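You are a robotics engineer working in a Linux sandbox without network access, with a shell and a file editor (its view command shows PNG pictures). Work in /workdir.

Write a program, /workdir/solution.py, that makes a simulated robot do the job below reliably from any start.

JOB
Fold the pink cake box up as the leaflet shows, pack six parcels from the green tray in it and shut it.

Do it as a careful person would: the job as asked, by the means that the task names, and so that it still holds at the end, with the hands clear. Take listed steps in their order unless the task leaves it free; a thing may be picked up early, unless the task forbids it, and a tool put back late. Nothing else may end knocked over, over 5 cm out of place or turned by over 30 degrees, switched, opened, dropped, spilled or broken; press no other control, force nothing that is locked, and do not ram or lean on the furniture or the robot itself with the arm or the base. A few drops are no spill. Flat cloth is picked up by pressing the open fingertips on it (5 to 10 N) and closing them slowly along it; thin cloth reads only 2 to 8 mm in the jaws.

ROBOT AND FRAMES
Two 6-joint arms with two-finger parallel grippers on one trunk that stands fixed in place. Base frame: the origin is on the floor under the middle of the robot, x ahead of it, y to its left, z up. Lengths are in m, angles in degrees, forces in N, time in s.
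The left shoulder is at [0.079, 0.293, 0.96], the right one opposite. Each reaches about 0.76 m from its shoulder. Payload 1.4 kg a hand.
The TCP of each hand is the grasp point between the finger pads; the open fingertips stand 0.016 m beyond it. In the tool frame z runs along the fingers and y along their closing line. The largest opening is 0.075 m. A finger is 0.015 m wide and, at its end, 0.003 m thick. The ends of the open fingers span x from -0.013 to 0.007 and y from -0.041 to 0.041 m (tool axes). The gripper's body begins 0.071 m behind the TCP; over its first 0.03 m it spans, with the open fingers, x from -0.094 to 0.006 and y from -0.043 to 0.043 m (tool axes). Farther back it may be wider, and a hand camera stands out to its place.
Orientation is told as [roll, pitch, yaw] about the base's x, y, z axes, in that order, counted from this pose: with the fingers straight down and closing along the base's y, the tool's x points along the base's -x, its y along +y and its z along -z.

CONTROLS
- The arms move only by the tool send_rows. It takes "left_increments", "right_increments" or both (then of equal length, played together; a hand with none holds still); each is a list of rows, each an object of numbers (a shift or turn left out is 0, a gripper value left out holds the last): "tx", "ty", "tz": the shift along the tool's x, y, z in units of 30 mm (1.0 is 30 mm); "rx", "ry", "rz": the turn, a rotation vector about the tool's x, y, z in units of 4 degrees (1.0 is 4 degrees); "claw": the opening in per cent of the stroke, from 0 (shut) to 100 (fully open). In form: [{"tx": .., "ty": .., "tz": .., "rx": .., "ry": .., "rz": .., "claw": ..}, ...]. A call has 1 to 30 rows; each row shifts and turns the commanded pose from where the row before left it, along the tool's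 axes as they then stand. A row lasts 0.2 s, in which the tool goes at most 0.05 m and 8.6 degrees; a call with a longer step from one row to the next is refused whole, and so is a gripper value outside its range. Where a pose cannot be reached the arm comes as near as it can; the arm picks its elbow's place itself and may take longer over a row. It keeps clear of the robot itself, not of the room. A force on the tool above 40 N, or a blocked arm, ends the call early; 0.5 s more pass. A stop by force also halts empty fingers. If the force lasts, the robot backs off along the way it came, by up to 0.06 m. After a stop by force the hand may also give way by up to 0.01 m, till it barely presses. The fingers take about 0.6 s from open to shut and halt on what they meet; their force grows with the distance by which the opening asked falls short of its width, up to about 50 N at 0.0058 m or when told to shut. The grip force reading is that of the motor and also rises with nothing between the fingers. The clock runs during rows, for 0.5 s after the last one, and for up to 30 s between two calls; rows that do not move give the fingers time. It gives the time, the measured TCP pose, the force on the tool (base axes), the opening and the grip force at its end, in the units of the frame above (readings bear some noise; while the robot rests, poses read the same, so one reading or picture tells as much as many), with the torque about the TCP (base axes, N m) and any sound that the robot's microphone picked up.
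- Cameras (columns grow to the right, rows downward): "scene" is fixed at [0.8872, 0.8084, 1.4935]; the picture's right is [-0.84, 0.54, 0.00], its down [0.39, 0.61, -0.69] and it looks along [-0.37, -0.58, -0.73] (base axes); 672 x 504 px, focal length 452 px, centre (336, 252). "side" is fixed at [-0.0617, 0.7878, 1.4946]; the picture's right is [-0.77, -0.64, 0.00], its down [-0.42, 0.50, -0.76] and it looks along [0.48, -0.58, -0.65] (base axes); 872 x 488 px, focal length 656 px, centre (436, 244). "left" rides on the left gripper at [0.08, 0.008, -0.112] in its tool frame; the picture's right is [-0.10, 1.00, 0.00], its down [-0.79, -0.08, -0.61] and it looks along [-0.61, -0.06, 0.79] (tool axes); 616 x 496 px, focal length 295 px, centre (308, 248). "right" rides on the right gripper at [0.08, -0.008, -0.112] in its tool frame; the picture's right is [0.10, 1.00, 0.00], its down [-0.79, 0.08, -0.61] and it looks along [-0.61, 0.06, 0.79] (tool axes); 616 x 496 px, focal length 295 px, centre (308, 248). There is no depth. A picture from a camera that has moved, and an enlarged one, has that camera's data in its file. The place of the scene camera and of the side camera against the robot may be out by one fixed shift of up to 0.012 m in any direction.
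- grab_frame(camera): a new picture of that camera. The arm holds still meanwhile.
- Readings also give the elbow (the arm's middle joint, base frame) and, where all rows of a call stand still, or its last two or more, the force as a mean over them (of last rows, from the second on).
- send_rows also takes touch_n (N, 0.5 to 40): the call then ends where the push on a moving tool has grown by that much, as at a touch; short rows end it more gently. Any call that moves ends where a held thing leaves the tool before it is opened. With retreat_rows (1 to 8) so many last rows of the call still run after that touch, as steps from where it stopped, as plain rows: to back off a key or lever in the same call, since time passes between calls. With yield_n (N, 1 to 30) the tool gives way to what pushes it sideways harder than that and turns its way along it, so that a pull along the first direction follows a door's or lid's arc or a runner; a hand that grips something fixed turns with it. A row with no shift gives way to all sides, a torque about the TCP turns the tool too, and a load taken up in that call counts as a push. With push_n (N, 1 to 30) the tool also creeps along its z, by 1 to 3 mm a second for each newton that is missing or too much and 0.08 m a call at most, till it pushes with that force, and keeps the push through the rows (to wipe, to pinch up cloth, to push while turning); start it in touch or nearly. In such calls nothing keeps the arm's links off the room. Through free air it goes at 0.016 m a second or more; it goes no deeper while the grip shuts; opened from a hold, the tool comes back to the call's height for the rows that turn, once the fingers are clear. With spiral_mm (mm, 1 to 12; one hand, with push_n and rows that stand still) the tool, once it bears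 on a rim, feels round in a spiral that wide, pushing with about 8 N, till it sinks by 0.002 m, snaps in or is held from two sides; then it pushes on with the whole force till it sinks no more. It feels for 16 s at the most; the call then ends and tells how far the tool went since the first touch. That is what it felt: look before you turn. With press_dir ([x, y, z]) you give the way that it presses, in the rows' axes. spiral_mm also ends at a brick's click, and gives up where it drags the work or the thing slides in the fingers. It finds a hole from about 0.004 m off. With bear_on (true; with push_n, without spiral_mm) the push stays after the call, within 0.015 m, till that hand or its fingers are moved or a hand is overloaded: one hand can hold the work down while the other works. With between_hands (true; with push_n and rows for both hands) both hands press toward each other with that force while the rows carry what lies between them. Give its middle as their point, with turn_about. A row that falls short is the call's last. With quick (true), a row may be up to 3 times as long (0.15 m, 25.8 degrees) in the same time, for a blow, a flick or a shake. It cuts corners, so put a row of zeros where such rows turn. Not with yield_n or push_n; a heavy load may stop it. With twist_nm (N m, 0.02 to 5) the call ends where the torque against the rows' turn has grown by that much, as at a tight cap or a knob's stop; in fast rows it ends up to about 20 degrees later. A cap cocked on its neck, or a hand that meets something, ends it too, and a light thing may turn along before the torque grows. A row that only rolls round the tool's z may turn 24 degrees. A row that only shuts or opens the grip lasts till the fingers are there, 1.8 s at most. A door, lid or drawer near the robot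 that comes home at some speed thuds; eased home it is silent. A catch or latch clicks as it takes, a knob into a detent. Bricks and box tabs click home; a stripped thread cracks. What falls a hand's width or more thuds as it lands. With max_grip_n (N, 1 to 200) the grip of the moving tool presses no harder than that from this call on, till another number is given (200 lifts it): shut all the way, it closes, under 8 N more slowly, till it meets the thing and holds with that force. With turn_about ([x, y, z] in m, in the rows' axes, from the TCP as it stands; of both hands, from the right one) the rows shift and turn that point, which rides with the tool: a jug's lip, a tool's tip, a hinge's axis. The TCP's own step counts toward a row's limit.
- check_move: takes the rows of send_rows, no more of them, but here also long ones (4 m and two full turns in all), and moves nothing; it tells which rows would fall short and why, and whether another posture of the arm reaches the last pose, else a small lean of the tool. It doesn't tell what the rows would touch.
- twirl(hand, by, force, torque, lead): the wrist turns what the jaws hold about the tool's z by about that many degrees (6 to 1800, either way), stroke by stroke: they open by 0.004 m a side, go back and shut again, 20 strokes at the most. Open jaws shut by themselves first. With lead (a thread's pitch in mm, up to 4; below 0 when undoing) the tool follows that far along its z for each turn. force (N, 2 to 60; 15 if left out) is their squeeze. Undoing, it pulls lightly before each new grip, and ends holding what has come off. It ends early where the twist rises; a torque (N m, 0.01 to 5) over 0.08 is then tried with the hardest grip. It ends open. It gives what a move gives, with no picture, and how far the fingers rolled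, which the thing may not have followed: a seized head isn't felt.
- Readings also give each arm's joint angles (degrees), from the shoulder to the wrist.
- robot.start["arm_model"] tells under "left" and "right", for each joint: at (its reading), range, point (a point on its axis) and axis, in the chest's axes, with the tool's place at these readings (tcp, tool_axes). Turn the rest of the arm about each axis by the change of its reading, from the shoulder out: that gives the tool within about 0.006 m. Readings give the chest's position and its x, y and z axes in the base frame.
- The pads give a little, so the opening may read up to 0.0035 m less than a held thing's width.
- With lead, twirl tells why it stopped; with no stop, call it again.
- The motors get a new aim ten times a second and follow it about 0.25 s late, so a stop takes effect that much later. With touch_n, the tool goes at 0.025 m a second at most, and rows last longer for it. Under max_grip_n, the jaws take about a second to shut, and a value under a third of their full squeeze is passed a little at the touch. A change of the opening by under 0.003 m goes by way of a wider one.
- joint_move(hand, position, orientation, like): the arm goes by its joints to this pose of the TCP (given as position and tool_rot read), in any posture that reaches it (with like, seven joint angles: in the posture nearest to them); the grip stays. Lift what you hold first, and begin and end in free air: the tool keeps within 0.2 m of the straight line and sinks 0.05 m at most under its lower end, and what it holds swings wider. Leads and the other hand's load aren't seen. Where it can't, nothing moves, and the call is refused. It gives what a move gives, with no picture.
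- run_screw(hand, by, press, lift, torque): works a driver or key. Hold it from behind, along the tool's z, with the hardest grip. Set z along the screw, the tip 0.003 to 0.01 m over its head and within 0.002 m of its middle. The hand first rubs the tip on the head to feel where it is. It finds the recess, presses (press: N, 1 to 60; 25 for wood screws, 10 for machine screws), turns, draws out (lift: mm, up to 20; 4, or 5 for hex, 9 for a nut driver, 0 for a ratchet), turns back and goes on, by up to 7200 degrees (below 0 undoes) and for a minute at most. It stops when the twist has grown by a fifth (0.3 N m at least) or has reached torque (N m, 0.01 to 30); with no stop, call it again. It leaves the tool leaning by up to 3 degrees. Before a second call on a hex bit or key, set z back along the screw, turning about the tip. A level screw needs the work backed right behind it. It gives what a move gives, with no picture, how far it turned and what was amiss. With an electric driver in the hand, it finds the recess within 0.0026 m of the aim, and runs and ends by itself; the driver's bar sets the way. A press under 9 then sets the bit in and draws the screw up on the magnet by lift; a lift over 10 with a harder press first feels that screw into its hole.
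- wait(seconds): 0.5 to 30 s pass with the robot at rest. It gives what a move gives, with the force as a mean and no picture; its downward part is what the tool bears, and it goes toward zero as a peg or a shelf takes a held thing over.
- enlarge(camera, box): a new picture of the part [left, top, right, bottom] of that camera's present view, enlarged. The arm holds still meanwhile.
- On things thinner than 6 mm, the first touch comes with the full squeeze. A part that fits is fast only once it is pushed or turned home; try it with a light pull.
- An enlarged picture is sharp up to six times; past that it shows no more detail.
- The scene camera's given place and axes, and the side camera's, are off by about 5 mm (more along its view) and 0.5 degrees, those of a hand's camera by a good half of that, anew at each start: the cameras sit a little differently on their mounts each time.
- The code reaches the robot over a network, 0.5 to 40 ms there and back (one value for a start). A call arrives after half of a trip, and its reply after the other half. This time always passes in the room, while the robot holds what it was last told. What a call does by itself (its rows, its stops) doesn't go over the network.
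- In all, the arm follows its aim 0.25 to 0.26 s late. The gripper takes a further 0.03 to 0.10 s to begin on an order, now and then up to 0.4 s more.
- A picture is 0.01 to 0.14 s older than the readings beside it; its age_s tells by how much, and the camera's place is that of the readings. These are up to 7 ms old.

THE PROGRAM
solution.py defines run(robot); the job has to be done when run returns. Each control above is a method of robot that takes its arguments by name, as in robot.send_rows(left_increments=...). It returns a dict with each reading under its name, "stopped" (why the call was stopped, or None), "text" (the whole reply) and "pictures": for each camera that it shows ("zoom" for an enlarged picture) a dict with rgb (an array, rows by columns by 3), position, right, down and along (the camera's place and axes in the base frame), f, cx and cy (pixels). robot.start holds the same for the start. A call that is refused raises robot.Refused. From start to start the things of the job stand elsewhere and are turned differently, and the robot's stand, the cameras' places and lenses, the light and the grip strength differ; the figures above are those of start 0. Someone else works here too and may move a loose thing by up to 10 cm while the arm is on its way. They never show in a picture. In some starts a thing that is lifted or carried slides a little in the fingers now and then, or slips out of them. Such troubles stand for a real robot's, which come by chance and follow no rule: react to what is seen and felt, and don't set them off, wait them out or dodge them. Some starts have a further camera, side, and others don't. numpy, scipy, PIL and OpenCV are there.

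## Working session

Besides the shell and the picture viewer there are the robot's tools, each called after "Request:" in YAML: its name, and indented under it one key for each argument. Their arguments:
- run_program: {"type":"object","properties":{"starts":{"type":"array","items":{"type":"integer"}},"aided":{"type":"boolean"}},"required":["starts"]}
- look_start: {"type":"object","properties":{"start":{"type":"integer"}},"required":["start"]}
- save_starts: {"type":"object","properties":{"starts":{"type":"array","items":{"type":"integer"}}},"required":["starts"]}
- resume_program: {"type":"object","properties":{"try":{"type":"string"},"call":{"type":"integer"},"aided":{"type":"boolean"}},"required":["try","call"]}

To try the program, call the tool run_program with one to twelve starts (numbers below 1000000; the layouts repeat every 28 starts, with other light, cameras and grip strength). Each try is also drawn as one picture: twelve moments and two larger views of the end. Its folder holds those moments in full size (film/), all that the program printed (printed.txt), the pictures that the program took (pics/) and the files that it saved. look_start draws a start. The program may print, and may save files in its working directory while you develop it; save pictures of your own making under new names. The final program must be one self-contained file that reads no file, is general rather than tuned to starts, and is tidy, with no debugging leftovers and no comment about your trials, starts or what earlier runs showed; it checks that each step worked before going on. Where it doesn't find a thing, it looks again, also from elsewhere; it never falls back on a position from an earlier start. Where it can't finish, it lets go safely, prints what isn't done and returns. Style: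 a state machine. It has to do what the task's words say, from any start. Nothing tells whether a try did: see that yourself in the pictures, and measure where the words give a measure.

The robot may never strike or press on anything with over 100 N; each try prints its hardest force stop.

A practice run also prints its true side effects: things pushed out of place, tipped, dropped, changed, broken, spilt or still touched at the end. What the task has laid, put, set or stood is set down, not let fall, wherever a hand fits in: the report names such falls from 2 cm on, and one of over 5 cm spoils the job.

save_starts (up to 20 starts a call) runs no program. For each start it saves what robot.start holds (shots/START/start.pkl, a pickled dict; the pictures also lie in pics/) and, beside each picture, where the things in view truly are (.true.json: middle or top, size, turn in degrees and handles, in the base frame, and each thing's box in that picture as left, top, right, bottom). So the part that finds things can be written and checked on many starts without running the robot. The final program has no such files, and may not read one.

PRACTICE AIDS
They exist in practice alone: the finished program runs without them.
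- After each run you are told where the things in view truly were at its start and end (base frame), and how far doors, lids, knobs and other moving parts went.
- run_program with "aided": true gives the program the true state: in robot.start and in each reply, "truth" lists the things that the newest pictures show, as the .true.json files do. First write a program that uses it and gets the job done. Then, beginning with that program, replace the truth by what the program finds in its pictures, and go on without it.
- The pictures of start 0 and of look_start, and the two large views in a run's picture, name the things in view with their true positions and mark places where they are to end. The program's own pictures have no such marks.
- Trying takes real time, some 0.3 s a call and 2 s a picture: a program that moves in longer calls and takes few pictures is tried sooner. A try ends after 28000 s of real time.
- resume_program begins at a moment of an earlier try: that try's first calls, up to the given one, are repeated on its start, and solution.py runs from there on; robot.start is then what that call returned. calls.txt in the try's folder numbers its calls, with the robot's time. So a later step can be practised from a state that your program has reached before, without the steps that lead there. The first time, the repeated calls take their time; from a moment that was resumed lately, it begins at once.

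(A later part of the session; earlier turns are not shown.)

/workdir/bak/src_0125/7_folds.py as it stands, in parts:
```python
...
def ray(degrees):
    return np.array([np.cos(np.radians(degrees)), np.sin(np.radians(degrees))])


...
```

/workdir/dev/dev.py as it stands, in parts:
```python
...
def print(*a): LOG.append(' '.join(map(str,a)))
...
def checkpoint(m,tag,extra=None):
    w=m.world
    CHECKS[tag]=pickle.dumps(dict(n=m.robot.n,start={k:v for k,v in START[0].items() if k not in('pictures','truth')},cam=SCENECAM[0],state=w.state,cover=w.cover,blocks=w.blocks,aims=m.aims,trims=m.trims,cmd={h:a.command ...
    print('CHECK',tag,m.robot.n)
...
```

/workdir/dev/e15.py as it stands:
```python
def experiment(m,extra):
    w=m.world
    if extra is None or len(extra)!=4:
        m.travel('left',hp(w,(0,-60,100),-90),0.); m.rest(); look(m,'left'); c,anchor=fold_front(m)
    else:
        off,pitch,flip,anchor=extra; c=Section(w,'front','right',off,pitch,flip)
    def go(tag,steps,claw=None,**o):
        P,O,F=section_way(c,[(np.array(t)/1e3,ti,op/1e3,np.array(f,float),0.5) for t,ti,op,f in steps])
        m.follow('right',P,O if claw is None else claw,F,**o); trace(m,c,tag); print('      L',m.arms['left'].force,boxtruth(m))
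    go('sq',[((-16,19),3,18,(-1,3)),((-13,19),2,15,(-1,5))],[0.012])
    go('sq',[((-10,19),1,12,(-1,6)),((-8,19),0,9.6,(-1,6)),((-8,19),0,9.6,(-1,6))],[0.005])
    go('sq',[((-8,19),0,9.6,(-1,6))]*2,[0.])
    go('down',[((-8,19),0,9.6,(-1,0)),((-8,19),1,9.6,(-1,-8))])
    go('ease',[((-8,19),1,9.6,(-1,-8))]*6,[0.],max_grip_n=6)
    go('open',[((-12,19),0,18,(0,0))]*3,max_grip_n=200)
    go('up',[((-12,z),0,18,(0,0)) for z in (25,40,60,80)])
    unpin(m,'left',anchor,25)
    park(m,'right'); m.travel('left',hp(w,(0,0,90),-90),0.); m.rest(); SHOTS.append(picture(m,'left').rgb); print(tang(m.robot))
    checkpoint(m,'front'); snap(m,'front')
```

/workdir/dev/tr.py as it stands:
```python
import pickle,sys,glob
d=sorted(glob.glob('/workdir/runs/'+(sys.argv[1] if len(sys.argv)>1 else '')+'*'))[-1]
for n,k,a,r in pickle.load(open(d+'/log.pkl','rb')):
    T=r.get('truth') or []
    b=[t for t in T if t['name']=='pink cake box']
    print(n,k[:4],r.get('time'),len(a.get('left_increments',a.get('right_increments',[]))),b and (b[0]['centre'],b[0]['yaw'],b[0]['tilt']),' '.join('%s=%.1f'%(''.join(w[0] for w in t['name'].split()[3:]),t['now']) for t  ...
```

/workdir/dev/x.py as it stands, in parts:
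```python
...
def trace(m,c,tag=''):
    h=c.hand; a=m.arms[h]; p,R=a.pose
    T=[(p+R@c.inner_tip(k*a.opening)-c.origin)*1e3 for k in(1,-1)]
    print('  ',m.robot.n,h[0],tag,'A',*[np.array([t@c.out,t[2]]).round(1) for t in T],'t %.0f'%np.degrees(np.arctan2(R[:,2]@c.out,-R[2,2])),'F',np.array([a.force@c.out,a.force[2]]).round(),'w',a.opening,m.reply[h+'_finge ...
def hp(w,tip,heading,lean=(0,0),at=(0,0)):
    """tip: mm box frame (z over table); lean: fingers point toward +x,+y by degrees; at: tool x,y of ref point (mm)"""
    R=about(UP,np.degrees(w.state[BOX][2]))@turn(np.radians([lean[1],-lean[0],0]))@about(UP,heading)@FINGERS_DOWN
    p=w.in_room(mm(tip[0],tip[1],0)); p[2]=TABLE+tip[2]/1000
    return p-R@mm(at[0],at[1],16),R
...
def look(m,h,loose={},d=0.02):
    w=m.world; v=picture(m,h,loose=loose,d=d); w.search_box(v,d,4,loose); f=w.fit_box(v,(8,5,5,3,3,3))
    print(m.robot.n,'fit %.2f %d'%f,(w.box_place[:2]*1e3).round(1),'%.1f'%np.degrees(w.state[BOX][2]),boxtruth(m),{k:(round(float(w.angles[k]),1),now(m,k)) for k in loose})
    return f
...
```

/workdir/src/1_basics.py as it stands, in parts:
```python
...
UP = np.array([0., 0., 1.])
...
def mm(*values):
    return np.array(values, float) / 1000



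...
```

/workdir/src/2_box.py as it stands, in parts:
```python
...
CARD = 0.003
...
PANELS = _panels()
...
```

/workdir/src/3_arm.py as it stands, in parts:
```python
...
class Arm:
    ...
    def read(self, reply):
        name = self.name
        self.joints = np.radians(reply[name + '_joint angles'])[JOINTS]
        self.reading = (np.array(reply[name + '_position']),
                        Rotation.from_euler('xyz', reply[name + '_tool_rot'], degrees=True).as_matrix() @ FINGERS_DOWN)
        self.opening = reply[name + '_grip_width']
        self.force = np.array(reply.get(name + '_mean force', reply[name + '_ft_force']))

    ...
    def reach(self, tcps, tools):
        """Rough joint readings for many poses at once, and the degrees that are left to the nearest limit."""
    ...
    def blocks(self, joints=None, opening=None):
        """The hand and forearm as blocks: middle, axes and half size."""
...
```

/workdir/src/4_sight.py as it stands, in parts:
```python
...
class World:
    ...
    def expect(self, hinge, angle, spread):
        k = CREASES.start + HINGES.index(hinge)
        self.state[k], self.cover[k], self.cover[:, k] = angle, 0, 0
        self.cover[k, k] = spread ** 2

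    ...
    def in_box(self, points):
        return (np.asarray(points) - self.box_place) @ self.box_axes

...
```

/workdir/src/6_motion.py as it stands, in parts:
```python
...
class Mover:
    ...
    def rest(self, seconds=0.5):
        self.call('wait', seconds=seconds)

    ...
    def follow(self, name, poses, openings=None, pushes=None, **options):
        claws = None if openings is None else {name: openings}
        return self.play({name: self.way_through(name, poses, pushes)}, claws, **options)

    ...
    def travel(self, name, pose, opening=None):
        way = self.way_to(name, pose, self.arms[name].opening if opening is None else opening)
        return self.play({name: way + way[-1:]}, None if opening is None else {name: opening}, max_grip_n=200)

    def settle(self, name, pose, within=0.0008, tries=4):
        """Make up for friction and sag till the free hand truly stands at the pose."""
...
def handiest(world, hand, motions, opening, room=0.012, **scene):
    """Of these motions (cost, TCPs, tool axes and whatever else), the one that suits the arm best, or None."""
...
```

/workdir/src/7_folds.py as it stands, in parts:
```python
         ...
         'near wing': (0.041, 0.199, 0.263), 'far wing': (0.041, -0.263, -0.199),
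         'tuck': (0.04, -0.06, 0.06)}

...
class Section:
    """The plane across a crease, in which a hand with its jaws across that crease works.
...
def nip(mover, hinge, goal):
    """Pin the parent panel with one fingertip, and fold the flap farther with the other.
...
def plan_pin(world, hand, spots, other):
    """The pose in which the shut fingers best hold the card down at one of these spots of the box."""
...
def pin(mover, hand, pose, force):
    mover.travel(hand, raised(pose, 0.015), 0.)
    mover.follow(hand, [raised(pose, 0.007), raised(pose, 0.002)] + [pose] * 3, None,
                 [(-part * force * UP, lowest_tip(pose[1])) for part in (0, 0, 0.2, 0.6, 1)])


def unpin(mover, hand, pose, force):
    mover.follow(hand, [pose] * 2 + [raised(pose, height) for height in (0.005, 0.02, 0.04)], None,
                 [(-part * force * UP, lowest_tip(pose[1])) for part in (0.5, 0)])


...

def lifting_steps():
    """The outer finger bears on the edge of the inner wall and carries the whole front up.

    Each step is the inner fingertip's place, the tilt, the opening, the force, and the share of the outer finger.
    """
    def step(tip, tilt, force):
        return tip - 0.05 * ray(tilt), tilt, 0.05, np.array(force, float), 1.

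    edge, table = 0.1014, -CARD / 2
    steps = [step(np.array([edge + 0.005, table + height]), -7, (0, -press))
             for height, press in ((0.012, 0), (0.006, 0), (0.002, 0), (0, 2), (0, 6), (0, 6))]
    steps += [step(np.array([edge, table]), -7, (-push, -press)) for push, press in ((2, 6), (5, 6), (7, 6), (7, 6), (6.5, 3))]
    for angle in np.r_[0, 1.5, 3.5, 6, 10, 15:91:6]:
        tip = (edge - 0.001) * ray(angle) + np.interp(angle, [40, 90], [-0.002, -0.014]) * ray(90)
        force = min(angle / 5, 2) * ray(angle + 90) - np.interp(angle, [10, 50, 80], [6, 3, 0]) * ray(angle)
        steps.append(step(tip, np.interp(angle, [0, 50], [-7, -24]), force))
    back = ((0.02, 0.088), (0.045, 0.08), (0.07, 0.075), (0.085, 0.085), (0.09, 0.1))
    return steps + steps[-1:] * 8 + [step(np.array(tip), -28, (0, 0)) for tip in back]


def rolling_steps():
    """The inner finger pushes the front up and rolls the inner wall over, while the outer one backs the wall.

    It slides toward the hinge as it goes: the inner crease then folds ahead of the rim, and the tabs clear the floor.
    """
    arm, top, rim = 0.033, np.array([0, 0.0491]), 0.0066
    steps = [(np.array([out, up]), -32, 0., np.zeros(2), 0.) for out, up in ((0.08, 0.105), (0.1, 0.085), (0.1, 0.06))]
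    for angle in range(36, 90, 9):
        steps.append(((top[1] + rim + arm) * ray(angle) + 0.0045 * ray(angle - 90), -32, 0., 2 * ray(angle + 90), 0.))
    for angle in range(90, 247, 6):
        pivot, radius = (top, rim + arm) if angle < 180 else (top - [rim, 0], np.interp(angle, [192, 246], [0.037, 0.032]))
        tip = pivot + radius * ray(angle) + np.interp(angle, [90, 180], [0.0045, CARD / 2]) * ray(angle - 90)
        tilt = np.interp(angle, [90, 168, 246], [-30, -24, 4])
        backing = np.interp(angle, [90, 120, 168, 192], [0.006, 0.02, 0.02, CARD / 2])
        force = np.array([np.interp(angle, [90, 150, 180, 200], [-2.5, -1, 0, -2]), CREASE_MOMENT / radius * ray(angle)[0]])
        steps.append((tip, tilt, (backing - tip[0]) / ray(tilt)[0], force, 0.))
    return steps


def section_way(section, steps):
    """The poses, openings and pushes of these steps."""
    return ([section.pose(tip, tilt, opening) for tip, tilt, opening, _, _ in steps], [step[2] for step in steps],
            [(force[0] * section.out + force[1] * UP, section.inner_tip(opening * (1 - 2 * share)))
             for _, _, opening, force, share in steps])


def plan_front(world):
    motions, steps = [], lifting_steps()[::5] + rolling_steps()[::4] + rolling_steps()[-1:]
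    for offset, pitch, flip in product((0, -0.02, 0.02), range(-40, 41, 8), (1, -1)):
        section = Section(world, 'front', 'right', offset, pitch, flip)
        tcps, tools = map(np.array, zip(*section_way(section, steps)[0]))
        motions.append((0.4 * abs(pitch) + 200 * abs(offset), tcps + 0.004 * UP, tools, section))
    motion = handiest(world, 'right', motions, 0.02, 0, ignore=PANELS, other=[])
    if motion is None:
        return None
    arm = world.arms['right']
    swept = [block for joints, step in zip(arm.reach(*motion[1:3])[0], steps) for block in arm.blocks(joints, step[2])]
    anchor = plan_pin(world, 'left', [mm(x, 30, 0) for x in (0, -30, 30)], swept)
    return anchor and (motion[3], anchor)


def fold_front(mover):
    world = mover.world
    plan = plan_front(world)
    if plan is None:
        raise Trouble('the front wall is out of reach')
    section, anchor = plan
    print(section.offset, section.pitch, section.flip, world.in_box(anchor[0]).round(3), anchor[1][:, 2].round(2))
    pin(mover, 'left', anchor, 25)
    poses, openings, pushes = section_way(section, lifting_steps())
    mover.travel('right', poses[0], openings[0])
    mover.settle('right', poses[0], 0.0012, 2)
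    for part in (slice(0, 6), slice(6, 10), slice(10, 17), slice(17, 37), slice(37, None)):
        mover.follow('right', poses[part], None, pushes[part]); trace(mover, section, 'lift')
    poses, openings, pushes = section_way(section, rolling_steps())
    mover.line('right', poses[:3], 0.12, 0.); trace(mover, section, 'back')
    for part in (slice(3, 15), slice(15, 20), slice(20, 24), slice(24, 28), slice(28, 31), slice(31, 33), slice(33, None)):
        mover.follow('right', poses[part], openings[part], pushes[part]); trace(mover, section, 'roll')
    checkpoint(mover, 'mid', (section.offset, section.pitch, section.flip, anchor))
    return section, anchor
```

```bash
cd /workdir && ./p
```

```text
/workdir/runs/046_start18
196 fit 0.70 218 [395.2 154.5] 2.7 [([0.403, 0.154], 2.0)] {}
0 16 -1 [0.03 0.03 0.02] [ 0.34 -0.38 -0.86]
   201 r lift A [57.7  3.8] [107.6  -2.1] t -7 F [ 2. 11.] w 0.0502 0.1 = 0.1 0.6 0.1 0.2
   202 r lift A [52.7  4. ] [103.2  -1.6] t -7 F [10.  9.] w 0.0508 2.9 = 0.1 0.6 0.1 0.2
   203 r lift A [46.  30.2] [95.8 19.7] t -12 F [ 1. -2.] w 0.0508 1.6 = 7.5 3.8 7.5 4.4
   204 r lift A [-45.  110.8] [ 0.7 89.3] t -25 F [5. 2.] w 0.0505 0.3 = 82.6 6.5 82.6 7.5
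   205 r lift A [ 44.5 119.9] [89.  96.1] t -28 F [-2. -2.] w 0.0505 0.2 = 41.4 1.4 41.4 1.4
   206 r back A [103.4  58.8] [103.4  58.8] t -31 F [0. 2.] w 0.0 40.3 = 41.4 1.4 41.4 1.4
   207 r roll A [-19.4  88.8] [16.9 68.6] t -29 F [4. 4.] w 0.0416 0.4 = 91.2 12.0 91.2 13.9
   208 r roll A [-37.7  74.2] [15.  47.4] t -27 F [3. 5.] w 0.0591 1.2 = 92.0 13.5 92.0 39.5
   209 r roll A [-44.3  58. ] [10.1 34.2] t -24 F [3. 7.] w 0.0594 0.9 = 91.4 30.1 91.4 48.8
   210 r roll A [-46.   39.8] [-1.9 28.6] t -14 F [4. 6.] w 0.0455 3.4 = 90.4 63.0 90.4 46.9
  STOP 211 stopped in row 3 (right hand): the held thing left the tool; the commanded pose is now the
   212 r roll A [-40.7  32.7] [-3.5 27.2] t -9 F [4. 7.] w 0.0376 2.1 = 90.7 80.1 90.7 44.9
   213 r roll A [-33.6  28.9] [-4.2 26.9] t -4 F [6. 8.] w 0.0294 3.7 = 90.6 94.2 90.6 43.7
   214 r roll A [-27.1  24.7] [-4.  25.6] t 2 F [ 6. 10.] w 0.0231 7.1 = 90.6 106.3 90.6 45.6
CHECK mid 214
  STOP 215 stopped in row 2 (right hand): the held thing left the tool; the commanded pose is now the
   216 r sq A [-15.7  25.9] [-2.8 26.2] t 1 F [7. 2.] w 0.0129 5.0 = 90.5 121.1 90.5 50.1
      L [-1.9  5.5 29.1] [([0.404, 0.154], 2.0)]
   217 r sq A [-10.8  26.1] [-2.5 26.1] t -0 F [-5.  5.] w 0.0083 37.0 = 90.6 122.7 90.6 55.8
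      L [-0.7  4.9 28.1] [([0.404, 0.154], 2.0)]
   218 r sq A [-10.7  26.1] [-2.4 26.1] t -0 F [-4.  4.] w 0.0083 36.9 = 90.6 122.3 90.6 56.4
      L [-1.31  5.17 28.24] [([0.404, 0.154], 2.0)]
   219 r down A [-12.8  17.1] [-1.9 17.1] t -0 F [2. 8.] w 0.0109 8.5 = 90.5 122.1 90.5 53.1
      L [-1.2  5.  28.4] [([0.404, 0.154], 2.0)]
   220 r ease A [-12.   16.9] [-1.8 16.8] t -0 F [4. 7.] w 0.0102 5.2 = 90.5 120.6 90.5 55.9
      L [-1.27  4.48 28.43] [([0.404, 0.154], 2.0)]
   221 r open A [-18.   17.5] [ 0.5 17.1] t -1 F [-5.  0.] w 0.0185 0.9 = 89.7 116.6 89.7 49.2
      L [-1.05  4.81 28.41] [([0.404, 0.154], 2.0)]
   222 r up A [-14.1  75.5] [ 4.1 75.4] t -0 F [-1. -2.] w 0.0182 0.1 = 51.6 70.5 51.6 29.7
      L [-0.7  4.4 27.9] [([0.404, 0.154], 2.0)]
iw=70.3 ls=84.1 lfe=85.5 rs=84.9 fw=51.5 wt=29.7 lbe=85.5 rfe=83.3 | [([0.404, 0.154, 0.721], 2.0, 0)]
CHECK front 227
228 front iw=70.3 ls=84.1 lfe=85.5 rs=84.9 fw=51.5 wt=29.7 lbe=85.5 rfe=83.3 | [([0.404, 0.154, 0.721], 2.0, 0)]
```

```bash
cd /workdir
python3 - <<'E'
s=open('src/7_folds.py').read()
s=s.replace("arm, top, rim = 0.033,","arm, top, rim = 0.03,").replace("for angle in range(90, 247, 6):","for angle in range(90, 241, 6):").replace("np.interp(angle, [192, 246], [0.037, 0.032])","np.interp(angle, [186, 240], [arm, 0.04])").replace("[90, 168, 246], [-30, -24, 4]","[90, 168, 240], [-30, -24, 4]")
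open('src/7_folds.py','w').write(s)
s=open('dev/e15.py').read()
a=s.index("    go('sq'"); b=s.index("    go('open'")
s=s[:a]+'''    go('sq',[((-23,14),4,24,(-1,3)),((-19,14),4,20,(-1,5))],[0.018])
    go('sq',[((-16,14),4,18,(-1,5)),((-13,14),3,15,(-1,5))],[0.011])
    go('sq',[((-10,14),2,12,(-1,5)),((-8,14),1,9.6,(-1,5))],[0.006])
    go('down',[((-8,14),1,9.6,(-1,0)),((-8,14),1,9.6,(-1,-5))],[0.006])
    go('ease',[((-8,14),1,9.6,(-1,-5))]*3,[0.0095])
'''+s[b:].replace('-12,19','-12,14')
open('dev/e15.py','w').write(s)
E
./b e15 037_start18 ears
```

```text
resume call 193
```

Request:
resume_program:
  try: "037_start18"
  call: 193
  aided: true

```text
start 18: the program ran to its end; ended at 482 s after 35 calls; force stops 0; side effects: none; picture: runs/047_start18/film.png
truly, at the start (base frame, m): pink cake box middle [0.433, 0.112, 0.721], turned 5.0 degrees; parcel middle [0.474, -0.32, 0.733], turned 89.0 degrees; pink cake box inside top [0.433, 0.114, 0.723], turned 5.0 degrees; parcel middle [0.481, -0.227, 0.733], turned 82.0 degrees; parcel middle [0.396, -0.315, 0.733], turned 84.0 degrees; parcel middle [0.403, -0.221, 0.733], turned 91.0 degrees; parcel middle [0.318, -0.309, 0.733], turned 88.0 degrees; parcel middle [0.325, -0.215, 0.733], turned 83.0 degrees; pink cake box left front ear middle [0.324, -0.01, 0.721], turned to -0.0 degrees (shut 90.0, open 0.0); pink cake box left side middle [0.315, 0.102, 0.721], turned to 0.0 degrees (shut 90.0, open 0.0); pink cake box front wall middle [0.443, 0.001, 0.721], turned to -0.0 degrees (shut 90.0, open 0.0); pink cake box wall top middle [0.445, -0.026, 0.721], turned to -0.0 degrees (shut 90.0, open 0.0); pink cake box inner wall middle [0.448, -0.054, 0.721], turned to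 -0.0 degrees (shut 90.0, open 0.0); pink cake box left back ear middle [0.305, 0.212, 0.721], turned to 0.0 degrees (shut 90.0, open 0.0); green tray middle [0.399, -0.268, 0.726], turned 86.0 degrees; pink cake box back wall middle [0.424, 0.223, 0.721], turned to -0.0 degrees (shut 90.0, open 0.0)
truly, at the end (base frame, m): pink cake box middle [0.405, 0.146, 0.721], turned 2.0 degrees; parcel middle [0.474, -0.32, 0.733], turned 89.0 degrees; pink cake box inside top [0.405, 0.147, 0.723], turned 2.0 degrees; parcel middle [0.481, -0.227, 0.733], turned 82.0 degrees; parcel middle [0.396, -0.315, 0.733], turned 84.0 degrees; parcel middle [0.403, -0.221, 0.733], turned 91.0 degrees; parcel middle [0.318, -0.309, 0.733], turned 88.0 degrees; parcel middle [0.325, -0.215, 0.733], turned 83.0 degrees; pink cake box inner wall middle [0.408, 0.05, 0.777], turned to 69.5 degrees (shut 90.0, open 0.0); pink cake box left side middle [0.308, 0.143, 0.746], turned to 84.1 degrees (shut 90.0, open 0.0); pink cake box right side middle [0.502, 0.148, 0.746], turned to 84.9 degrees (shut 90.0, open 0.0); pink cake box left back ear middle [0.333, 0.229, 0.749], turned to 85.1 degrees (shut 90.0, open 0.0); pink cake box right back ear middle [0.472, 0.234, 0.748], turned to 84.2 degrees (shut 90.0, open 0.0); pink cake box left front ear middle [0.339, 0.058, 0.749], turned to 85.5 degrees (shut 90.0, open 0.0); pink cake box front wall middle [0.408, 0.044, 0.741], turned to 51.5 degrees (shut 90.0, open 0.0); pink cake box wall top middle [0.408, 0.028, 0.763], turned to 32.6 degrees (shut 90.0, open 0.0)
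truly, parts that move: pink cake box left front ear turns from 90 (shut) to 0 (open) degrees: -0 at the start, -0 to 105.2 on the way, 85.5 at the end; pink cake box left side turns from 90 (shut) to 0 (open) degrees: 0 at the start, 0 to 84.1 on the way, 84.1 at the end; pink cake box front wall turns from 90 (shut) to 0 (open) degrees: -0 at the start, -1 to 92 on the way, 51.5 at the end; pink cake box wall top turns from 90 (shut) to 0 (open) degrees: -0 at the start, -0 to 61.1 on the way, 32.6 at the end; pink cake box inner wall turns from 90 (shut) to 0 (open) degrees: -0 at the start, -0 to 121 on the way, 69.5 at the end; pink cake box left back ear turns from 90 (shut) to 0 (open) degrees: 0 at the start, 0 to 85.6 on the way, 85.1 at the end; pink cake box back wall turns from 90 (shut) to 0 (open) degrees: -0 at the start, -0 to 5.3 on the way, 0 at the end; pink cake box right front ear turns from 90 (shut) to 0 (open) degrees: 80.7 at the start, 80.7 to 101.9 on the way, 83.3 at the end
```

```bash
cd /workdir && ./p | tail -n +9 | grep -v '  L '
```

```text
   206 r back A [103.4  58.6] [103.4  58.6] t -31 F [-0.  2.] w 0.0 40.3 = 41.3 1.4 41.3 1.4
   207 r roll A [-17.7  86.4] [16.8 67.4] t -29 F [5. 4.] w 0.0393 0.4 = 91.2 11.7 91.2 13.7
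   208 r roll A [-34.   71.1] [16.3 46.1] t -27 F [0. 5.] w 0.0561 1.0 = 92.0 13.0 92.0 40.8
   209 r roll A [-39.3  57.5] [11.6 35.5] t -23 F [4. 8.] w 0.0554 1.2 = 91.7 19.5 91.7 56.7
   210 r roll A [-40.2  44.9] [-1.  35.4] t -14 F [ 7. 13.] w 0.0403 0.0 = 91.2 51.5 91.2 50.6
   211 r roll A [-41.2  29.5] [-3.1 25.2] t -7 F [3. 5.] w 0.0383 2.5 = 90.1 70.0 90.1 58.1
   212 r roll A [-37.   24.5] [-3.8 23.3] t -2 F [5. 7.] w 0.0333 1.8 = 90.6 79.8 90.6 58.5
   213 r roll A [-32.1  16.9] [-3.7 18.4] t 3 F [5. 4.] w 0.0284 4.2 = 90.6 93.0 90.6 58.8
CHECK mid 213
  STOP 214 stopped in row 2 (right hand): the held thing left the tool; the commanded pose is now the
   215 r sq A [-19.2  18. ] [-3.5 19. ] t 4 F [ 4. -5.] w 0.0158 4.7 = 90.5 110.7 90.5 59.8
  STOP 216 stopped in row 2 (right hand): the held thing left the tool; the commanded pose is now the
  STOP 217 stopped in row 1 (right hand): the held thing left the tool; the commanded pose is now the
   217 r sq A [-15.4  20.1] [-1. 21.] t 4 F [ 4. -0.] w 0.0145 2.7 = 90.0 115.3 90.0 56.1
   218 r sq A [-9.9 19.5] [-1.3 19.7] t 1 F [-3.  3.] w 0.0086 30.0 = 90.6 121.0 90.6 58.3
   219 r down A [-9.3 17.5] [-1.  17.6] t 1 F [-2. 14.] w 0.0083 30.0 = 90.6 120.7 90.6 58.6
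   220 r ease A [-10.5  14.2] [-0.6 14.4] t 1 F [3. 8.] w 0.0099 5.1 = 90.5 120.1 90.5 57.8
   221 r open A [-16.   11.7] [ 1.8 11.6] t -0 F [-4. -0.] w 0.0178 1.1 = 89.6 113.9 89.6 53.7
   222 r up A [-10.3  73. ] [ 7.5 73.2] t 1 F [ 0. -3.] w 0.0178 0.2 = 81.5 84.8 81.5 35.3
iw=69.5 ls=84.1 rs=84.9 lbe=85.1 rbe=84.2 lfe=85.5 fw=51.5 wt=32.6 | [([0.405, 0.146, 0.721], 2.0, 0)]
CHECK front 227
228 front iw=69.5 ls=84.1 rs=84.9 lbe=85.1 rbe=84.2 lfe=85.5 fw=51.5 wt=32.6 | [([0.405, 0.146, 0.721], 2.0, 0)]
```

```bash
cd /workdir && python3 - <<'E'
s=open('src/7_folds.py').read()
a=s.index('def rolling_steps'); b=s.index('def section_way')
s=s[:a]+'''def rolling_steps():
    """The inner finger pushes the front up and rolls the inner wall over, while the outer one backs the wall.

    It bears close to the rim and then slides away from it, so that the rim folds ahead of the inner crease.
    """
    top, radius = np.array([0, 0.0491]), 0.025
    steps = [(np.array([out, up]), -32, 0., np.zeros(2), 0.) for out, up in ((0.08, 0.105), (0.1, 0.085), (0.1, 0.055))]
    for angle in range(36, 90, 9):
        steps.append(((top[1] + radius) * ray(angle) + 0.0045 * ray(angle - 90), -32, 0., 2.5 * ray(angle + 90), 0.))
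    for angle in range(90, 187, 8):
        tip = top + radius * ray(angle) + np.interp(angle, [90, 180], [0.0045, CARD / 2]) * ray(angle - 90)
        tilt = np.interp(angle, [90, 186], [-30, -22])
        backing = np.interp(angle, [90, 114, 162, 186], [0.006, 0.02, 0.02, CARD / 2])
        steps.append((tip, tilt, (backing - tip[0]) / ray(tilt)[0], np.array([-4, 7 * ray(angle)[0]]), 0.))
    for height, tilt, press in zip(np.linspace(0.043, 0.016, 7), np.linspace(-19, 4, 7), np.linspace(7, 3, 7)):
        steps.append((np.array([-0.025, height]), tilt, 0.0265 / ray(tilt)[0], np.array([-3, -press]), 0.))
    return steps


'''+s[b:]
s=s.replace("(slice(3, 15), slice(15, 20), slice(20, 24), slice(24, 28), slice(28, 31), slice(31, 33), slice(33, None))","(slice(3, 13), slice(13, 17), slice(17, 20), slice(20, 22), slice(22, 24), slice(24, 26), slice(26, None))")
open('src/7_folds.py','w').write(s)
s=open('dev/e15.py').read()
s=s.replace("[((-23,14),4,24,(-1,3)),((-19,14),4,20,(-1,5))]","[((-23,14),4,24,(-1,0)),((-19,14),4,20,(-1,3))]").replace("0,18,(0,0)","0,30,(0,0)").replace('-12,','-20,')
open('dev/e15.py','w').write(s)
E
./b e15 037_start18 ears
```

```text
resume call 193
```

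Request:
resume_program:
  try: "037_start18"
  call: 193
  aided: true

```text
start 18: the program ran to its end; ended at 475 s after 32 calls; force stops 0; side effects: none; picture: runs/048_start18/film.png
truly, at the start (base frame, m): pink cake box middle [0.433, 0.112, 0.721], turned 5.0 degrees; parcel middle [0.474, -0.32, 0.733], turned 89.0 degrees; pink cake box inside top [0.433, 0.114, 0.723], turned 5.0 degrees; parcel middle [0.481, -0.227, 0.733], turned 82.0 degrees; parcel middle [0.396, -0.315, 0.733], turned 84.0 degrees; parcel middle [0.403, -0.221, 0.733], turned 91.0 degrees; parcel middle [0.318, -0.309, 0.733], turned 88.0 degrees; parcel middle [0.325, -0.215, 0.733], turned 83.0 degrees; pink cake box left front ear middle [0.324, -0.01, 0.721], turned to -0.0 degrees (shut 90.0, open 0.0); pink cake box left side middle [0.315, 0.102, 0.721], turned to 0.0 degrees (shut 90.0, open 0.0); pink cake box front wall middle [0.443, 0.001, 0.721], turned to -0.0 degrees (shut 90.0, open 0.0); pink cake box wall top middle [0.445, -0.026, 0.721], turned to -0.0 degrees (shut 90.0, open 0.0); pink cake box inner wall middle [0.448, -0.054, 0.721], turned to -0.0 degrees (shut 90.0, open 0.0); pink cake box left back ear middle [0.305, 0.212, 0.721], turned to 0.0 degrees (shut 90.0, open 0.0); green tray middle [0.399, -0.268, 0.726], turned 86.0 degrees; pink cake box back wall middle [0.424, 0.223, 0.721], turned to -0.0 degrees (shut 90.0, open 0.0)
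truly, at the end (base frame, m): pink cake box middle [0.404, 0.154, 0.721], turned 2.0 degrees; parcel middle [0.474, -0.32, 0.733], turned 89.0 degrees; pink cake box inside top [0.404, 0.155, 0.723], turned 2.0 degrees; parcel middle [0.481, -0.227, 0.733], turned 82.0 degrees; parcel middle [0.396, -0.315, 0.733], turned 84.0 degrees; parcel middle [0.403, -0.221, 0.733], turned 91.0 degrees; parcel middle [0.318, -0.309, 0.733], turned 88.0 degrees; parcel middle [0.325, -0.215, 0.733], turned 83.0 degrees; pink cake box right side middle [0.5, 0.157, 0.746], turned to 85.0 degrees (shut 90.0, open 0.0); pink cake box left side middle [0.307, 0.15, 0.746], turned to 84.0 degrees (shut 90.0, open 0.0); pink cake box left front ear middle [0.339, 0.065, 0.749], turned to 85.3 degrees (shut 90.0, open 0.0); pink cake box right front ear middle [0.475, 0.068, 0.748], turned to 80.6 degrees (shut 90.0, open 0.0); pink cake box left back ear middle [0.33, 0.236, 0.749], turned to 85.5 degrees (shut 90.0, open 0.0); pink cake box right back ear middle [0.469, 0.242, 0.748], turned to 84.5 degrees (shut 90.0, open 0.0); pink cake box front wall middle [0.408, 0.042, 0.722], turned to 1.8 degrees (shut 90.0, open 0.0); pink cake box back wall middle [0.399, 0.265, 0.722], turned to 0.1 degrees (shut 90.0, open 0.0)
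truly, parts that move: pink cake box left front ear turns from 90 (shut) to 0 (open) degrees: -0 at the start, -0 to 85.3 on the way, 85.3 at the end; pink cake box left side turns from 90 (shut) to 0 (open) degrees: 0 at the start, 0 to 84.1 on the way, 84 at the end; pink cake box front wall turns from 90 (shut) to 0 (open) degrees: -0 at the start, -1 to 8.3 on the way, 1.8 at the end; pink cake box wall top turns from 90 (shut) to 0 (open) degrees: -0 at the start, -0.6 to 4.8 on the way, -0.6 at the end; pink cake box inner wall turns from 90 (shut) to 0 (open) degrees: -0 at the start, -0.2 to 4.1 on the way, -0.2 at the end; pink cake box left back ear turns from 90 (shut) to 0 (open) degrees: 0 at the start, 0 to 85.6 on the way, 85.5 at the end; pink cake box back wall turns from 90 (shut) to 0 (open) degrees: -0 at the start, -0 to 0.2 on the way, 0.1 at the end; pink cake box right front ear turns from 90 (shut) to 0 (open) degrees: 80.7 at the start, 80.6 to 80.7 on the way, 80.6 at the end
```

```bash
cd /workdir && ./p | tail -n +9 | grep -v '  L '
```

```text
   205 r back A [100.9  55.2] [100.9  55.2] t -31 F [0. 2.] w 0.0 39.5 = 1.8 -0.2 1.8 -0.6
   206 r roll A [-14.4  78.5] [11.9 63.2] t -30 F [2. 1.] w 0.0304 0.0 = 1.8 None 1.8 -0.6
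   207 r roll A [-21.6  64.1] [17.8 44.8] t -26 F [3. 0.] w 0.0439 0.1 = 1.8 -0.2 1.8 -0.6
   208 r roll A [-25.3  51.4] [13.1 34.6] t -24 F [3. 1.] w 0.0419 0.0 = 1.8 -0.2 1.8 -0.6
   209 r roll A [-27.1  44.2] [-0.9 33.4] t -23 F [4. 0.] w 0.0284 0.0 = 1.8 -0.2 1.8 -0.6
   210 r roll A [-28.1  35.4] [-1.7 27.9] t -16 F [4. 2.] w 0.0274 0.0 = 1.8 -0.2 1.8 -0.6
   211 r roll A [-36.   29.3] [-9.  24.4] t -10 F [4. 1.] w 0.0274 0.0 = 1.8 None 1.8 -0.6
   212 r roll A [-41.5  16.5] [-14.1  16.4] t -0 F [5. 1.] w 0.0274 0.1 = 1.8 None 1.8 -0.6
CHECK mid 212
   213 r sq A [-25.6  15.1] [-7.1 15.8] t 2 F [ 1. -1.] w 0.0185 0.1 = 1.8 -0.2 1.8 -0.6
   214 r sq A [-16.4  16.3] [-4.8 16.7] t 2 F [-5. -2.] w 0.0116 0.0 = 1.8 -0.2 1.8 -0.6
   215 r sq A [-10.8  16.5] [-3.9 16.6] t 1 F [-5. -3.] w 0.0069 0.0 = 1.8 -0.2 1.8 -0.6
   216 r down A [-9.  12.3] [-2.1 12.3] t 0 F [2. 1.] w 0.0069 0.1 = 1.8 -0.2 1.8 -0.6
   217 r ease A [-10.3  11.3] [-0.7 11.4] t 1 F [-0.  1.] w 0.0096 0.1 = 1.8 -0.2 1.8 -0.6
   218 r open A [-18.1   9.6] [11.6 10. ] t 1 F [-2. -1.] w 0.0297 0.0 = 1.8 -0.2 1.8 -0.6
   219 r up A [-21.6  75.6] [ 8.1 75.6] t -0 F [-2. -2.] w 0.0297 0.0 = 1.8 None 1.8 -0.6
rs=85.0 ls=84.0 lfe=85.3 rfe=80.6 lbe=85.5 rbe=84.5 fw=1.8 | [([0.404, 0.154, 0.721], 2.0, 0)]
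CHECK front 224
225 front rs=85.0 ls=84.0 lfe=85.3 rfe=80.6 lbe=85.5 rbe=84.5 fw=1.8 | [([0.404, 0.154, 0.721], 2.0, 0)]
```

```bash
cd /workdir
python3 - <<'E'
s=open('src/7_folds.py').read()
a=s.index('def lifting_steps'); b=s.index('def rolling_steps')
s=s[:a]+'''def lifting_steps():
    """The outer finger goes under the raised edge of the inner wall and carries the whole front up.

    Each step is the inner fingertip's place, the tilt, the opening, the force, and the share of the outer finger.
    """
    def step(tip, force=(0, 0)):
        return tip - 0.045 * ray(-28), -28, 0.045, np.array(force, float), 1.

    steps = [step(mm(*tip)) for tip in ((116, 28), (110, 14), (107, 6), (106, 2.5), (106, 2))]
    steps += [step(mm(out, 2), (-push, 0)) for out, push in ((100, 1), (95, 2), (93, 3), (93, 3))]
    for angle in np.r_[3, 6, 10:95:6]:
        force = 2 * ray(angle + 90) - np.interp(angle, [30, 70], [3, 0]) * ray(angle)
        steps.append(step(np.interp(angle, [40, 90], [0.093, 0.084]) * ray(angle), force))
    return steps + steps[-1:] * 8 + [step(mm(*tip)) for tip in ((20, 86), (45, 80), (70, 75), (88, 82), (95, 100))]


'''+s[b:]
s=s.replace("""'tuck': (0.04, -0.06, 0.06)}""","""'tuck': (0.04, -0.06, 0.06), 'inner': (0.0457, -0.024, 0.024)}""")
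a=s.index('def plan_front')
s=s[:a]+'''def plan_front(world, steps):
    """The section in which the right hand best goes through these steps, and where the left one pins the floor."""
    motions, steps = [], steps[::4] + steps[-1:]
    for offset, pitch, flip in product((0, -0.02, 0.02), range(-40, 41, 8), (1, -1)):
        section = Section(world, 'front', 'right', offset, pitch, flip)
        tcps, tools = map(np.array, zip(*section_way(section, steps)[0]))
        motions.append((0.4 * abs(pitch) + 200 * abs(offset), tcps + 0.004 * UP, tools, section))
    motion = handiest(world, 'right', motions, 0.02, 0, ignore=PANELS, other=[])
    if motion is None:
        return None
    arm = world.arms['right']
    swept = [block for joints, step in zip(arm.reach(*motion[1:3])[0], steps) for block in arm.blocks(joints, step[2])]
    anchor = plan_pin(world, 'left', [mm(x, 30, 0) for x in (0, -30, 30)], swept)
    return anchor and (motion[3], anchor)


def lift_front(mover):
    world = mover.world
    section, anchor = plan_front(world, lifting_steps())
    print(section.offset, section.pitch, section.flip, world.in_box(anchor[0]).round(3), anchor[1][:, 2].round(2))
    pin(mover, 'left', anchor, 20)
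    poses, openings, pushes = section_way(section, lifting_steps())
    mover.travel('right', poses[0], openings[0])
    mover.settle('right', poses[0], 0.0012, 2)
    for part in (slice(0, 5), slice(5, 9), slice(9, 14), slice(14, 20), slice(20, 34), slice(34, None)):
        mover.follow('right', poses[part], None, pushes[part]); trace(mover, section, 'lift')
    unpin(mover, 'left', anchor, 20)
    world.expect('front', 50, 6)


def roll_front(mover):
    world = mover.world
    section, anchor = plan_front(world, rolling_steps())
    print(section.offset, section.pitch, section.flip, world.in_box(anchor[0]).round(3), anchor[1][:, 2].round(2))
    pin(mover, 'left', anchor, 25)
    poses, openings, pushes = section_way(section, rolling_steps())
    mover.travel('right', poses[1], 0.)
    mover.settle('right', poses[1], 0.0012, 2)
    for part in (slice(2, 13), slice(13, 17), slice(17, 20), slice(20, 22), slice(22, 24), slice(24, 26), slice(26, None)):
        mover.follow('right', poses[part], openings[part], pushes[part]); trace(mover, section, 'roll')
    checkpoint(mover, 'mid', (section.offset, section.pitch, section.flip, anchor))
    return section, anchor
'''
open('src/7_folds.py','w').write(s)
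s=open('dev/e15.py').read()
s=s.replace("""    if extra is None or len(extra)!=4:
        m.travel('left',hp(w,(0,-60,100),-90),0.); m.rest(); look(m,'left'); c,anchor=fold_front(m)
""","""    if extra is None:
        m.travel('left',hp(w,(0,-60,100),-90),0.); m.rest(); look(m,'left'); c=nip(m,'inner',50); w.expect('inner',14,5)
        m.travel('left',hp(w,(0,-60,100),-90),0.); m.rest(); look(m,'left',{'inner':(0,30)}); checkpoint(m,'nipped')
        lift_front(m); checkpoint(m,'lifted',1); extra=1
    if extra==1: c,anchor=roll_front(m)
""")
open('dev/e15.py','w').write(s)
E
./b e15 037_start18 ears
```

```text
resume call 193
```

Request:
resume_program:
  try: "037_start18"
  call: 193
  aided: true

```text
start 18: the program ran to its end; ended at 501 s after 48 calls; force stops 0; side effects: none; picture: runs/049_start18/film.png
truly, at the start (base frame, m): pink cake box middle [0.433, 0.112, 0.721], turned 5.0 degrees; parcel middle [0.474, -0.32, 0.733], turned 89.0 degrees; pink cake box inside top [0.433, 0.114, 0.723], turned 5.0 degrees; parcel middle [0.481, -0.227, 0.733], turned 82.0 degrees; parcel middle [0.396, -0.315, 0.733], turned 84.0 degrees; parcel middle [0.403, -0.221, 0.733], turned 91.0 degrees; parcel middle [0.318, -0.309, 0.733], turned 88.0 degrees; parcel middle [0.325, -0.215, 0.733], turned 83.0 degrees; pink cake box left front ear middle [0.324, -0.01, 0.721], turned to -0.0 degrees (shut 90.0, open 0.0); pink cake box left side middle [0.315, 0.102, 0.721], turned to 0.0 degrees (shut 90.0, open 0.0); pink cake box front wall middle [0.443, 0.001, 0.721], turned to -0.0 degrees (shut 90.0, open 0.0); pink cake box wall top middle [0.445, -0.026, 0.721], turned to -0.0 degrees (shut 90.0, open 0.0); pink cake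 box inner wall middle [0.448, -0.054, 0.721], turned to -0.0 degrees (shut 90.0, open 0.0); pink cake box left back ear middle [0.305, 0.212, 0.721], turned to 0.0 degrees (shut 90.0, open 0.0); green tray middle [0.399, -0.268, 0.726], turned 86.0 degrees; pink cake box back wall middle [0.424, 0.223, 0.721], turned to -0.0 degrees (shut 90.0, open 0.0)
truly, at the end (base frame, m): pink cake box middle [0.405, 0.15, 0.721], turned 2.0 degrees; parcel middle [0.474, -0.32, 0.733], turned 89.0 degrees; pink cake box inside top [0.405, 0.151, 0.723], turned 2.0 degrees; parcel middle [0.481, -0.227, 0.733], turned 82.0 degrees; parcel middle [0.396, -0.315, 0.733], turned 84.0 degrees; parcel middle [0.403, -0.221, 0.733], turned 91.0 degrees; parcel middle [0.318, -0.309, 0.733], turned 88.0 degrees; parcel middle [0.325, -0.215, 0.733], turned 83.0 degrees; pink cake box inner wall middle [0.41, 0.053, 0.778], turned to 69.8 degrees (shut 90.0, open 0.0); pink cake box right side middle [0.502, 0.154, 0.746], turned to 84.9 degrees (shut 90.0, open 0.0); pink cake box left side middle [0.309, 0.145, 0.746], turned to 84.0 degrees (shut 90.0, open 0.0); pink cake box right back ear middle [0.471, 0.238, 0.748], turned to 84.4 degrees (shut 90.0, open 0.0); pink cake box front wall middle [0.41, 0.048, 0.741], turned to 51.5 degrees (shut 90.0, open 0.0); pink cake box left back ear middle [0.332, 0.232, 0.749], turned to 85.4 degrees (shut 90.0, open 0.0); pink cake box right front ear middle [0.477, 0.066, 0.749], turned to 83.3 degrees (shut 90.0, open 0.0); pink cake box wall top middle [0.411, 0.032, 0.763], turned to 29.1 degrees (shut 90.0, open 0.0)
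truly, parts that move: pink cake box left front ear turns from 90 (shut) to 0 (open) degrees: -0 at the start, -0 to 100.8 on the way, 85.5 at the end; pink cake box left side turns from 90 (shut) to 0 (open) degrees: 0 at the start, 0 to 84.1 on the way, 84 at the end; pink cake box front wall turns from 90 (shut) to 0 (open) degrees: -0 at the start, -1 to 91.5 on the way, 51.5 at the end; pink cake box wall top turns from 90 (shut) to 0 (open) degrees: -0 at the start, -0 to 57.8 on the way, 29.1 at the end; pink cake box inner wall turns from 90 (shut) to 0 (open) degrees: -0 at the start, -0 to 123 on the way, 69.8 at the end; pink cake box left back ear turns from 90 (shut) to 0 (open) degrees: 0 at the start, 0 to 85.6 on the way, 85.4 at the end; pink cake box back wall turns from 90 (shut) to 0 (open) degrees: -0 at the start, -0 to 0.4 on the way, 0.1 at the end; pink cake box right front ear turns from 90 (shut) to 0 (open) degrees: 80.7 at the start, 80.5 to 97.9 on the way, 83.3 at the end
```

```bash
cd /workdir && ./p | grep -v '  L '
```

```text
/workdir/runs/049_start18
196 fit 0.68 216 [396.8 155. ] 2.4 [([0.403, 0.154], 2.0)] {}
nip inner s 12 p 12 f -1 inset 23 t 36
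   199 l touch A [-23.1   1.2] [50.1 -2.3] t -3 F [-4. 16.] w 0.0733 0.2 = 0.6 0.6 -0.9 0.2
   200 l shut A [-23.2  -2. ] [44.  -5.1] t -3 F [ 4. 24.] w 0.0673 11.3 = 0.4 0.4 -0.1 0.4
   201 l 36/61 A [-23.9  -2.8] [24.4 32.1] t 36 F [ 1. 24.] w 0.0597 7.2 = 28.6 28.6 -0.2 24.4
205 fit 0.68 214 [398.4 153.4] 2.7 [([0.404, 0.152], 2.0)] {'inner': (15.2, 7.8)}
CHECK nipped 205
0 0 -1 [0.03 0.03 0.02] [ 0.34 -0.15 -0.93]
   210 r lift A [66.9 22.5] [106.4   1.8] t -28 F [1. 2.] w 0.0446 0.0 = 0.0 7.8 0.0 5.8
   211 r lift A [54.  23.2] [93.6  2.1] t -28 F [6. 2.] w 0.0449 1.1 = -0.0 8.6 -0.0 6.8
   212 r lift A [44.9 52.4] [84.4 31. ] t -28 F [ 1. -3.] w 0.0449 1.1 = 9.7 15.5 9.7 13.8
   213 r lift A [ 5.3 97.3] [44.7 75.6] t -29 F [ 3. -1.] w 0.0449 0.8 = 43.2 18.6 43.2 17.0
   214 r lift A [-48.2 109.1] [-9.3 87.3] t -29 F [5. 2.] w 0.0446 0.5 = 79.7 18.5 79.7 16.9
   215 r lift A [ 54.4 115.4] [94.  94.8] t -27 F [-1. -2.] w 0.0446 0.1 = 39.9 10.5 39.9 8.6
CHECK lifted 216
0 16 -1 [0.   0.04 0.02] [ 0.32 -0.59 -0.74]
   222 r roll A [-15.3  81.3] [11.1 65.6] t -31 F [3. 2.] w 0.0307 0.1 = 90.0 16.4 90.0 14.7
   223 r roll A [-28.1  72.4] [10.7 51.8] t -28 F [3. 6.] w 0.0439 0.6 = 91.0 26.6 91.0 25.6
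   224 r roll A [-33.3  61.2] [ 4.5 42.5] t -27 F [3. 6.] w 0.0422 0.9 = 91.5 27.4 91.5 43.0
   225 r roll A [-28.2  55. ] [-1.2 43.3] t -24 F [10. 16.] w 0.0294 6.1 = 91.5 34.6 91.5 43.6
   226 r roll A [-28.3  48. ] [-1.4 39.9] t -17 F [10. 20.] w 0.0281 0.4 = 91.2 63.7 91.2 34.9
   227 r roll A [-29.   41.3] [-2.  36.9] t -9 F [ 8. 22.] w 0.0274 1.8 = 90.8 88.4 90.8 27.6
   228 r roll A [-37.3  18.8] [-1.8 20.2] t 2 F [2. 4.] w 0.0356 45.6 = 89.4 114.3 89.4 25.3
CHECK mid 228
   229 r sq A [-30.9  17.3] [ 0.5 18.7] t 3 F [-2. -1.] w 0.0314 40.0 = 89.7 119.9 89.7 26.5
   230 r sq A [-14.5  18.4] [-2. 19.] t 3 F [ 7. -5.] w 0.0125 11.9 = 90.5 123.0 90.5 50.0
   231 r sq A [-9.6 18. ] [-1.  18.2] t 1 F [-4. -0.] w 0.0086 30.4 = 90.6 122.8 90.6 56.0
   232 r down A [-9.3 16. ] [-1.  16.2] t 1 F [-2.  9.] w 0.0083 29.7 = 90.6 121.5 90.6 57.8
   233 r ease A [-9.6 16. ] [ 0.  16.1] t 1 F [1. 6.] w 0.0096 8.8 = 90.5 121.2 90.5 56.5
   234 r open A [-23.3  14. ] [ 6.4 13.7] t -1 F [-4.  0.] w 0.0297 0.6 = 89.0 112.2 89.0 46.3
   235 r up A [-21.8  77.6] [ 7.6 77.3] t -1 F [-1. -2.] w 0.0294 0.0 = 51.8 70.1 51.8 29.1
iw=69.8 rs=84.9 ls=84.0 rbe=84.4 fw=51.5 lbe=85.4 rfe=83.3 wt=29.1 | [([0.405, 0.15, 0.721], 2.0, 0)]
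CHECK front 240
241 front iw=69.8 rs=84.9 ls=84.0 rbe=84.4 fw=51.5 lbe=85.4 rfe=83.3 wt=29.1 | [([0.405, 0.15, 0.721], 2.0, 0)]
```

```bash
cd /workdir && for r in 049 044; do python3 dev/tr.py $r | sed -E 's/\(\[[^)]*\)//; s/\[0\.[^]]*\]$//' | awk -v r=$r '(r=="049" && $1>=222 && $1<=233)||(r=="044" && $1>=208 && $1<=219)'; done
```

```text
222 send 473.6 11  iw=16.4 wt=14.7 fw=90.0 lbe=85.4 rbe=84.4 rfe=91.0 lfe=90.4 
223 send 475.0 4  iw=26.6 wt=25.6 fw=91.0 rfe=93.8 lbe=85.4 rbe=84.4 lfe=95.6 
224 send 476.6 3  wt=43.0 iw=27.4 fw=91.5 rfe=97.7 lbe=85.4 lfe=100.8 rbe=84.4 
225 send 477.6 2  wt=43.6 iw=34.6 fw=91.5 rfe=97.9 lbe=85.4 lfe=100.8 rbe=84.4 
226 send 478.5 2  wt=34.9 iw=63.7 fw=91.2 rfe=95.8 lfe=97.8 lbe=85.4 rbe=84.4 
227 send 479.4 2  wt=27.6 iw=88.4 fw=90.8 rfe=92.8 lfe=93.8 lbe=85.4 rbe=84.4 
228 send 481.1 3  iw=114.3 fw=89.4 wt=25.3 rfe=89.5 lfe=89.5 lbe=85.4 rbe=84.4 
229 send 482.5 2  iw=119.9 fw=89.7 wt=26.5 rfe=89.6 lfe=89.6 lbe=85.4 rbe=84.4 
230 send 483.9 2  iw=123.0 fw=90.5 wt=50.0 rfe=89.9 lfe=89.9 lbe=85.4 rbe=84.4 
231 send 484.8 2  iw=122.8 fw=90.6 wt=56.0 rfe=90.0 lfe=90.0 lbe=85.4 rbe=84.4 
232 send 485.8 2  iw=121.5 fw=90.6 wt=57.8 rfe=90.0 lfe=90.0 lbe=85.4 rbe=84.4 
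233 send 487.7 3  iw=121.2 fw=90.5 wt=56.5 rfe=90.0 lfe=90.0 lbe=85.4 rbe=84.4 
208 send 449.0 12  iw=12.1 wt=14.1 lbe=85.5 fw=91.2 ls=82.8 lfe=97.9 rfe=95.3 
209 send 451.0 5  wt=42.1 iw=12.7 fw=91.9 lbe=85.5 lfe=104.0 ls=82.5 rfe=99.9 
210 send 452.3 4  wt=56.1 iw=20.3 fw=91.4 lfe=98.8 lbe=85.5 ls=82.8 rfe=101.0 
211 send 453.6 4  wt=60.8 iw=40.0 fw=91.0 lfe=97.1 lbe=85.5 ls=85.2 rfe=99.4 
212 send 455.4 3  iw=52.0 wt=73.2 fw=90.1 lfe=93.3 lbe=85.5 ls=87.5 rfe=93.2 
213 send 456.7 3  iw=55.2 fw=90.6 wt=85.9 lfe=92.8 lbe=85.5 ls=88.9 rfe=92.8 
214 send 457.9 1  iw=56.5 fw=87.5 wt=86.5 lfe=89.4 lbe=85.5 ls=89.2 rfe=89.4 
215 send 459.0 2  iw=57.6 fw=88.3 wt=92.2 lfe=89.5 lbe=85.5 ls=89.3 rfe=89.5 
216 send 459.9 1  iw=61.5 fw=88.5 wt=92.9 lfe=89.7 lbe=85.5 ls=89.4 rfe=89.6 
217 send 460.9 2  iw=66.1 fw=88.8 wt=94.1 lfe=89.5 lbe=85.5 ls=89.7 rfe=89.5 
218 send 461.8 2  iw=67.9 fw=88.8 wt=92.9 lfe=89.5 lbe=85.5 ls=89.6 rfe=89.5 
219 send 462.5 1  iw=69.0 fw=88.8 wt=92.1 lfe=89.5 lbe=85.5 ls=89.6 rfe=89.5 
```

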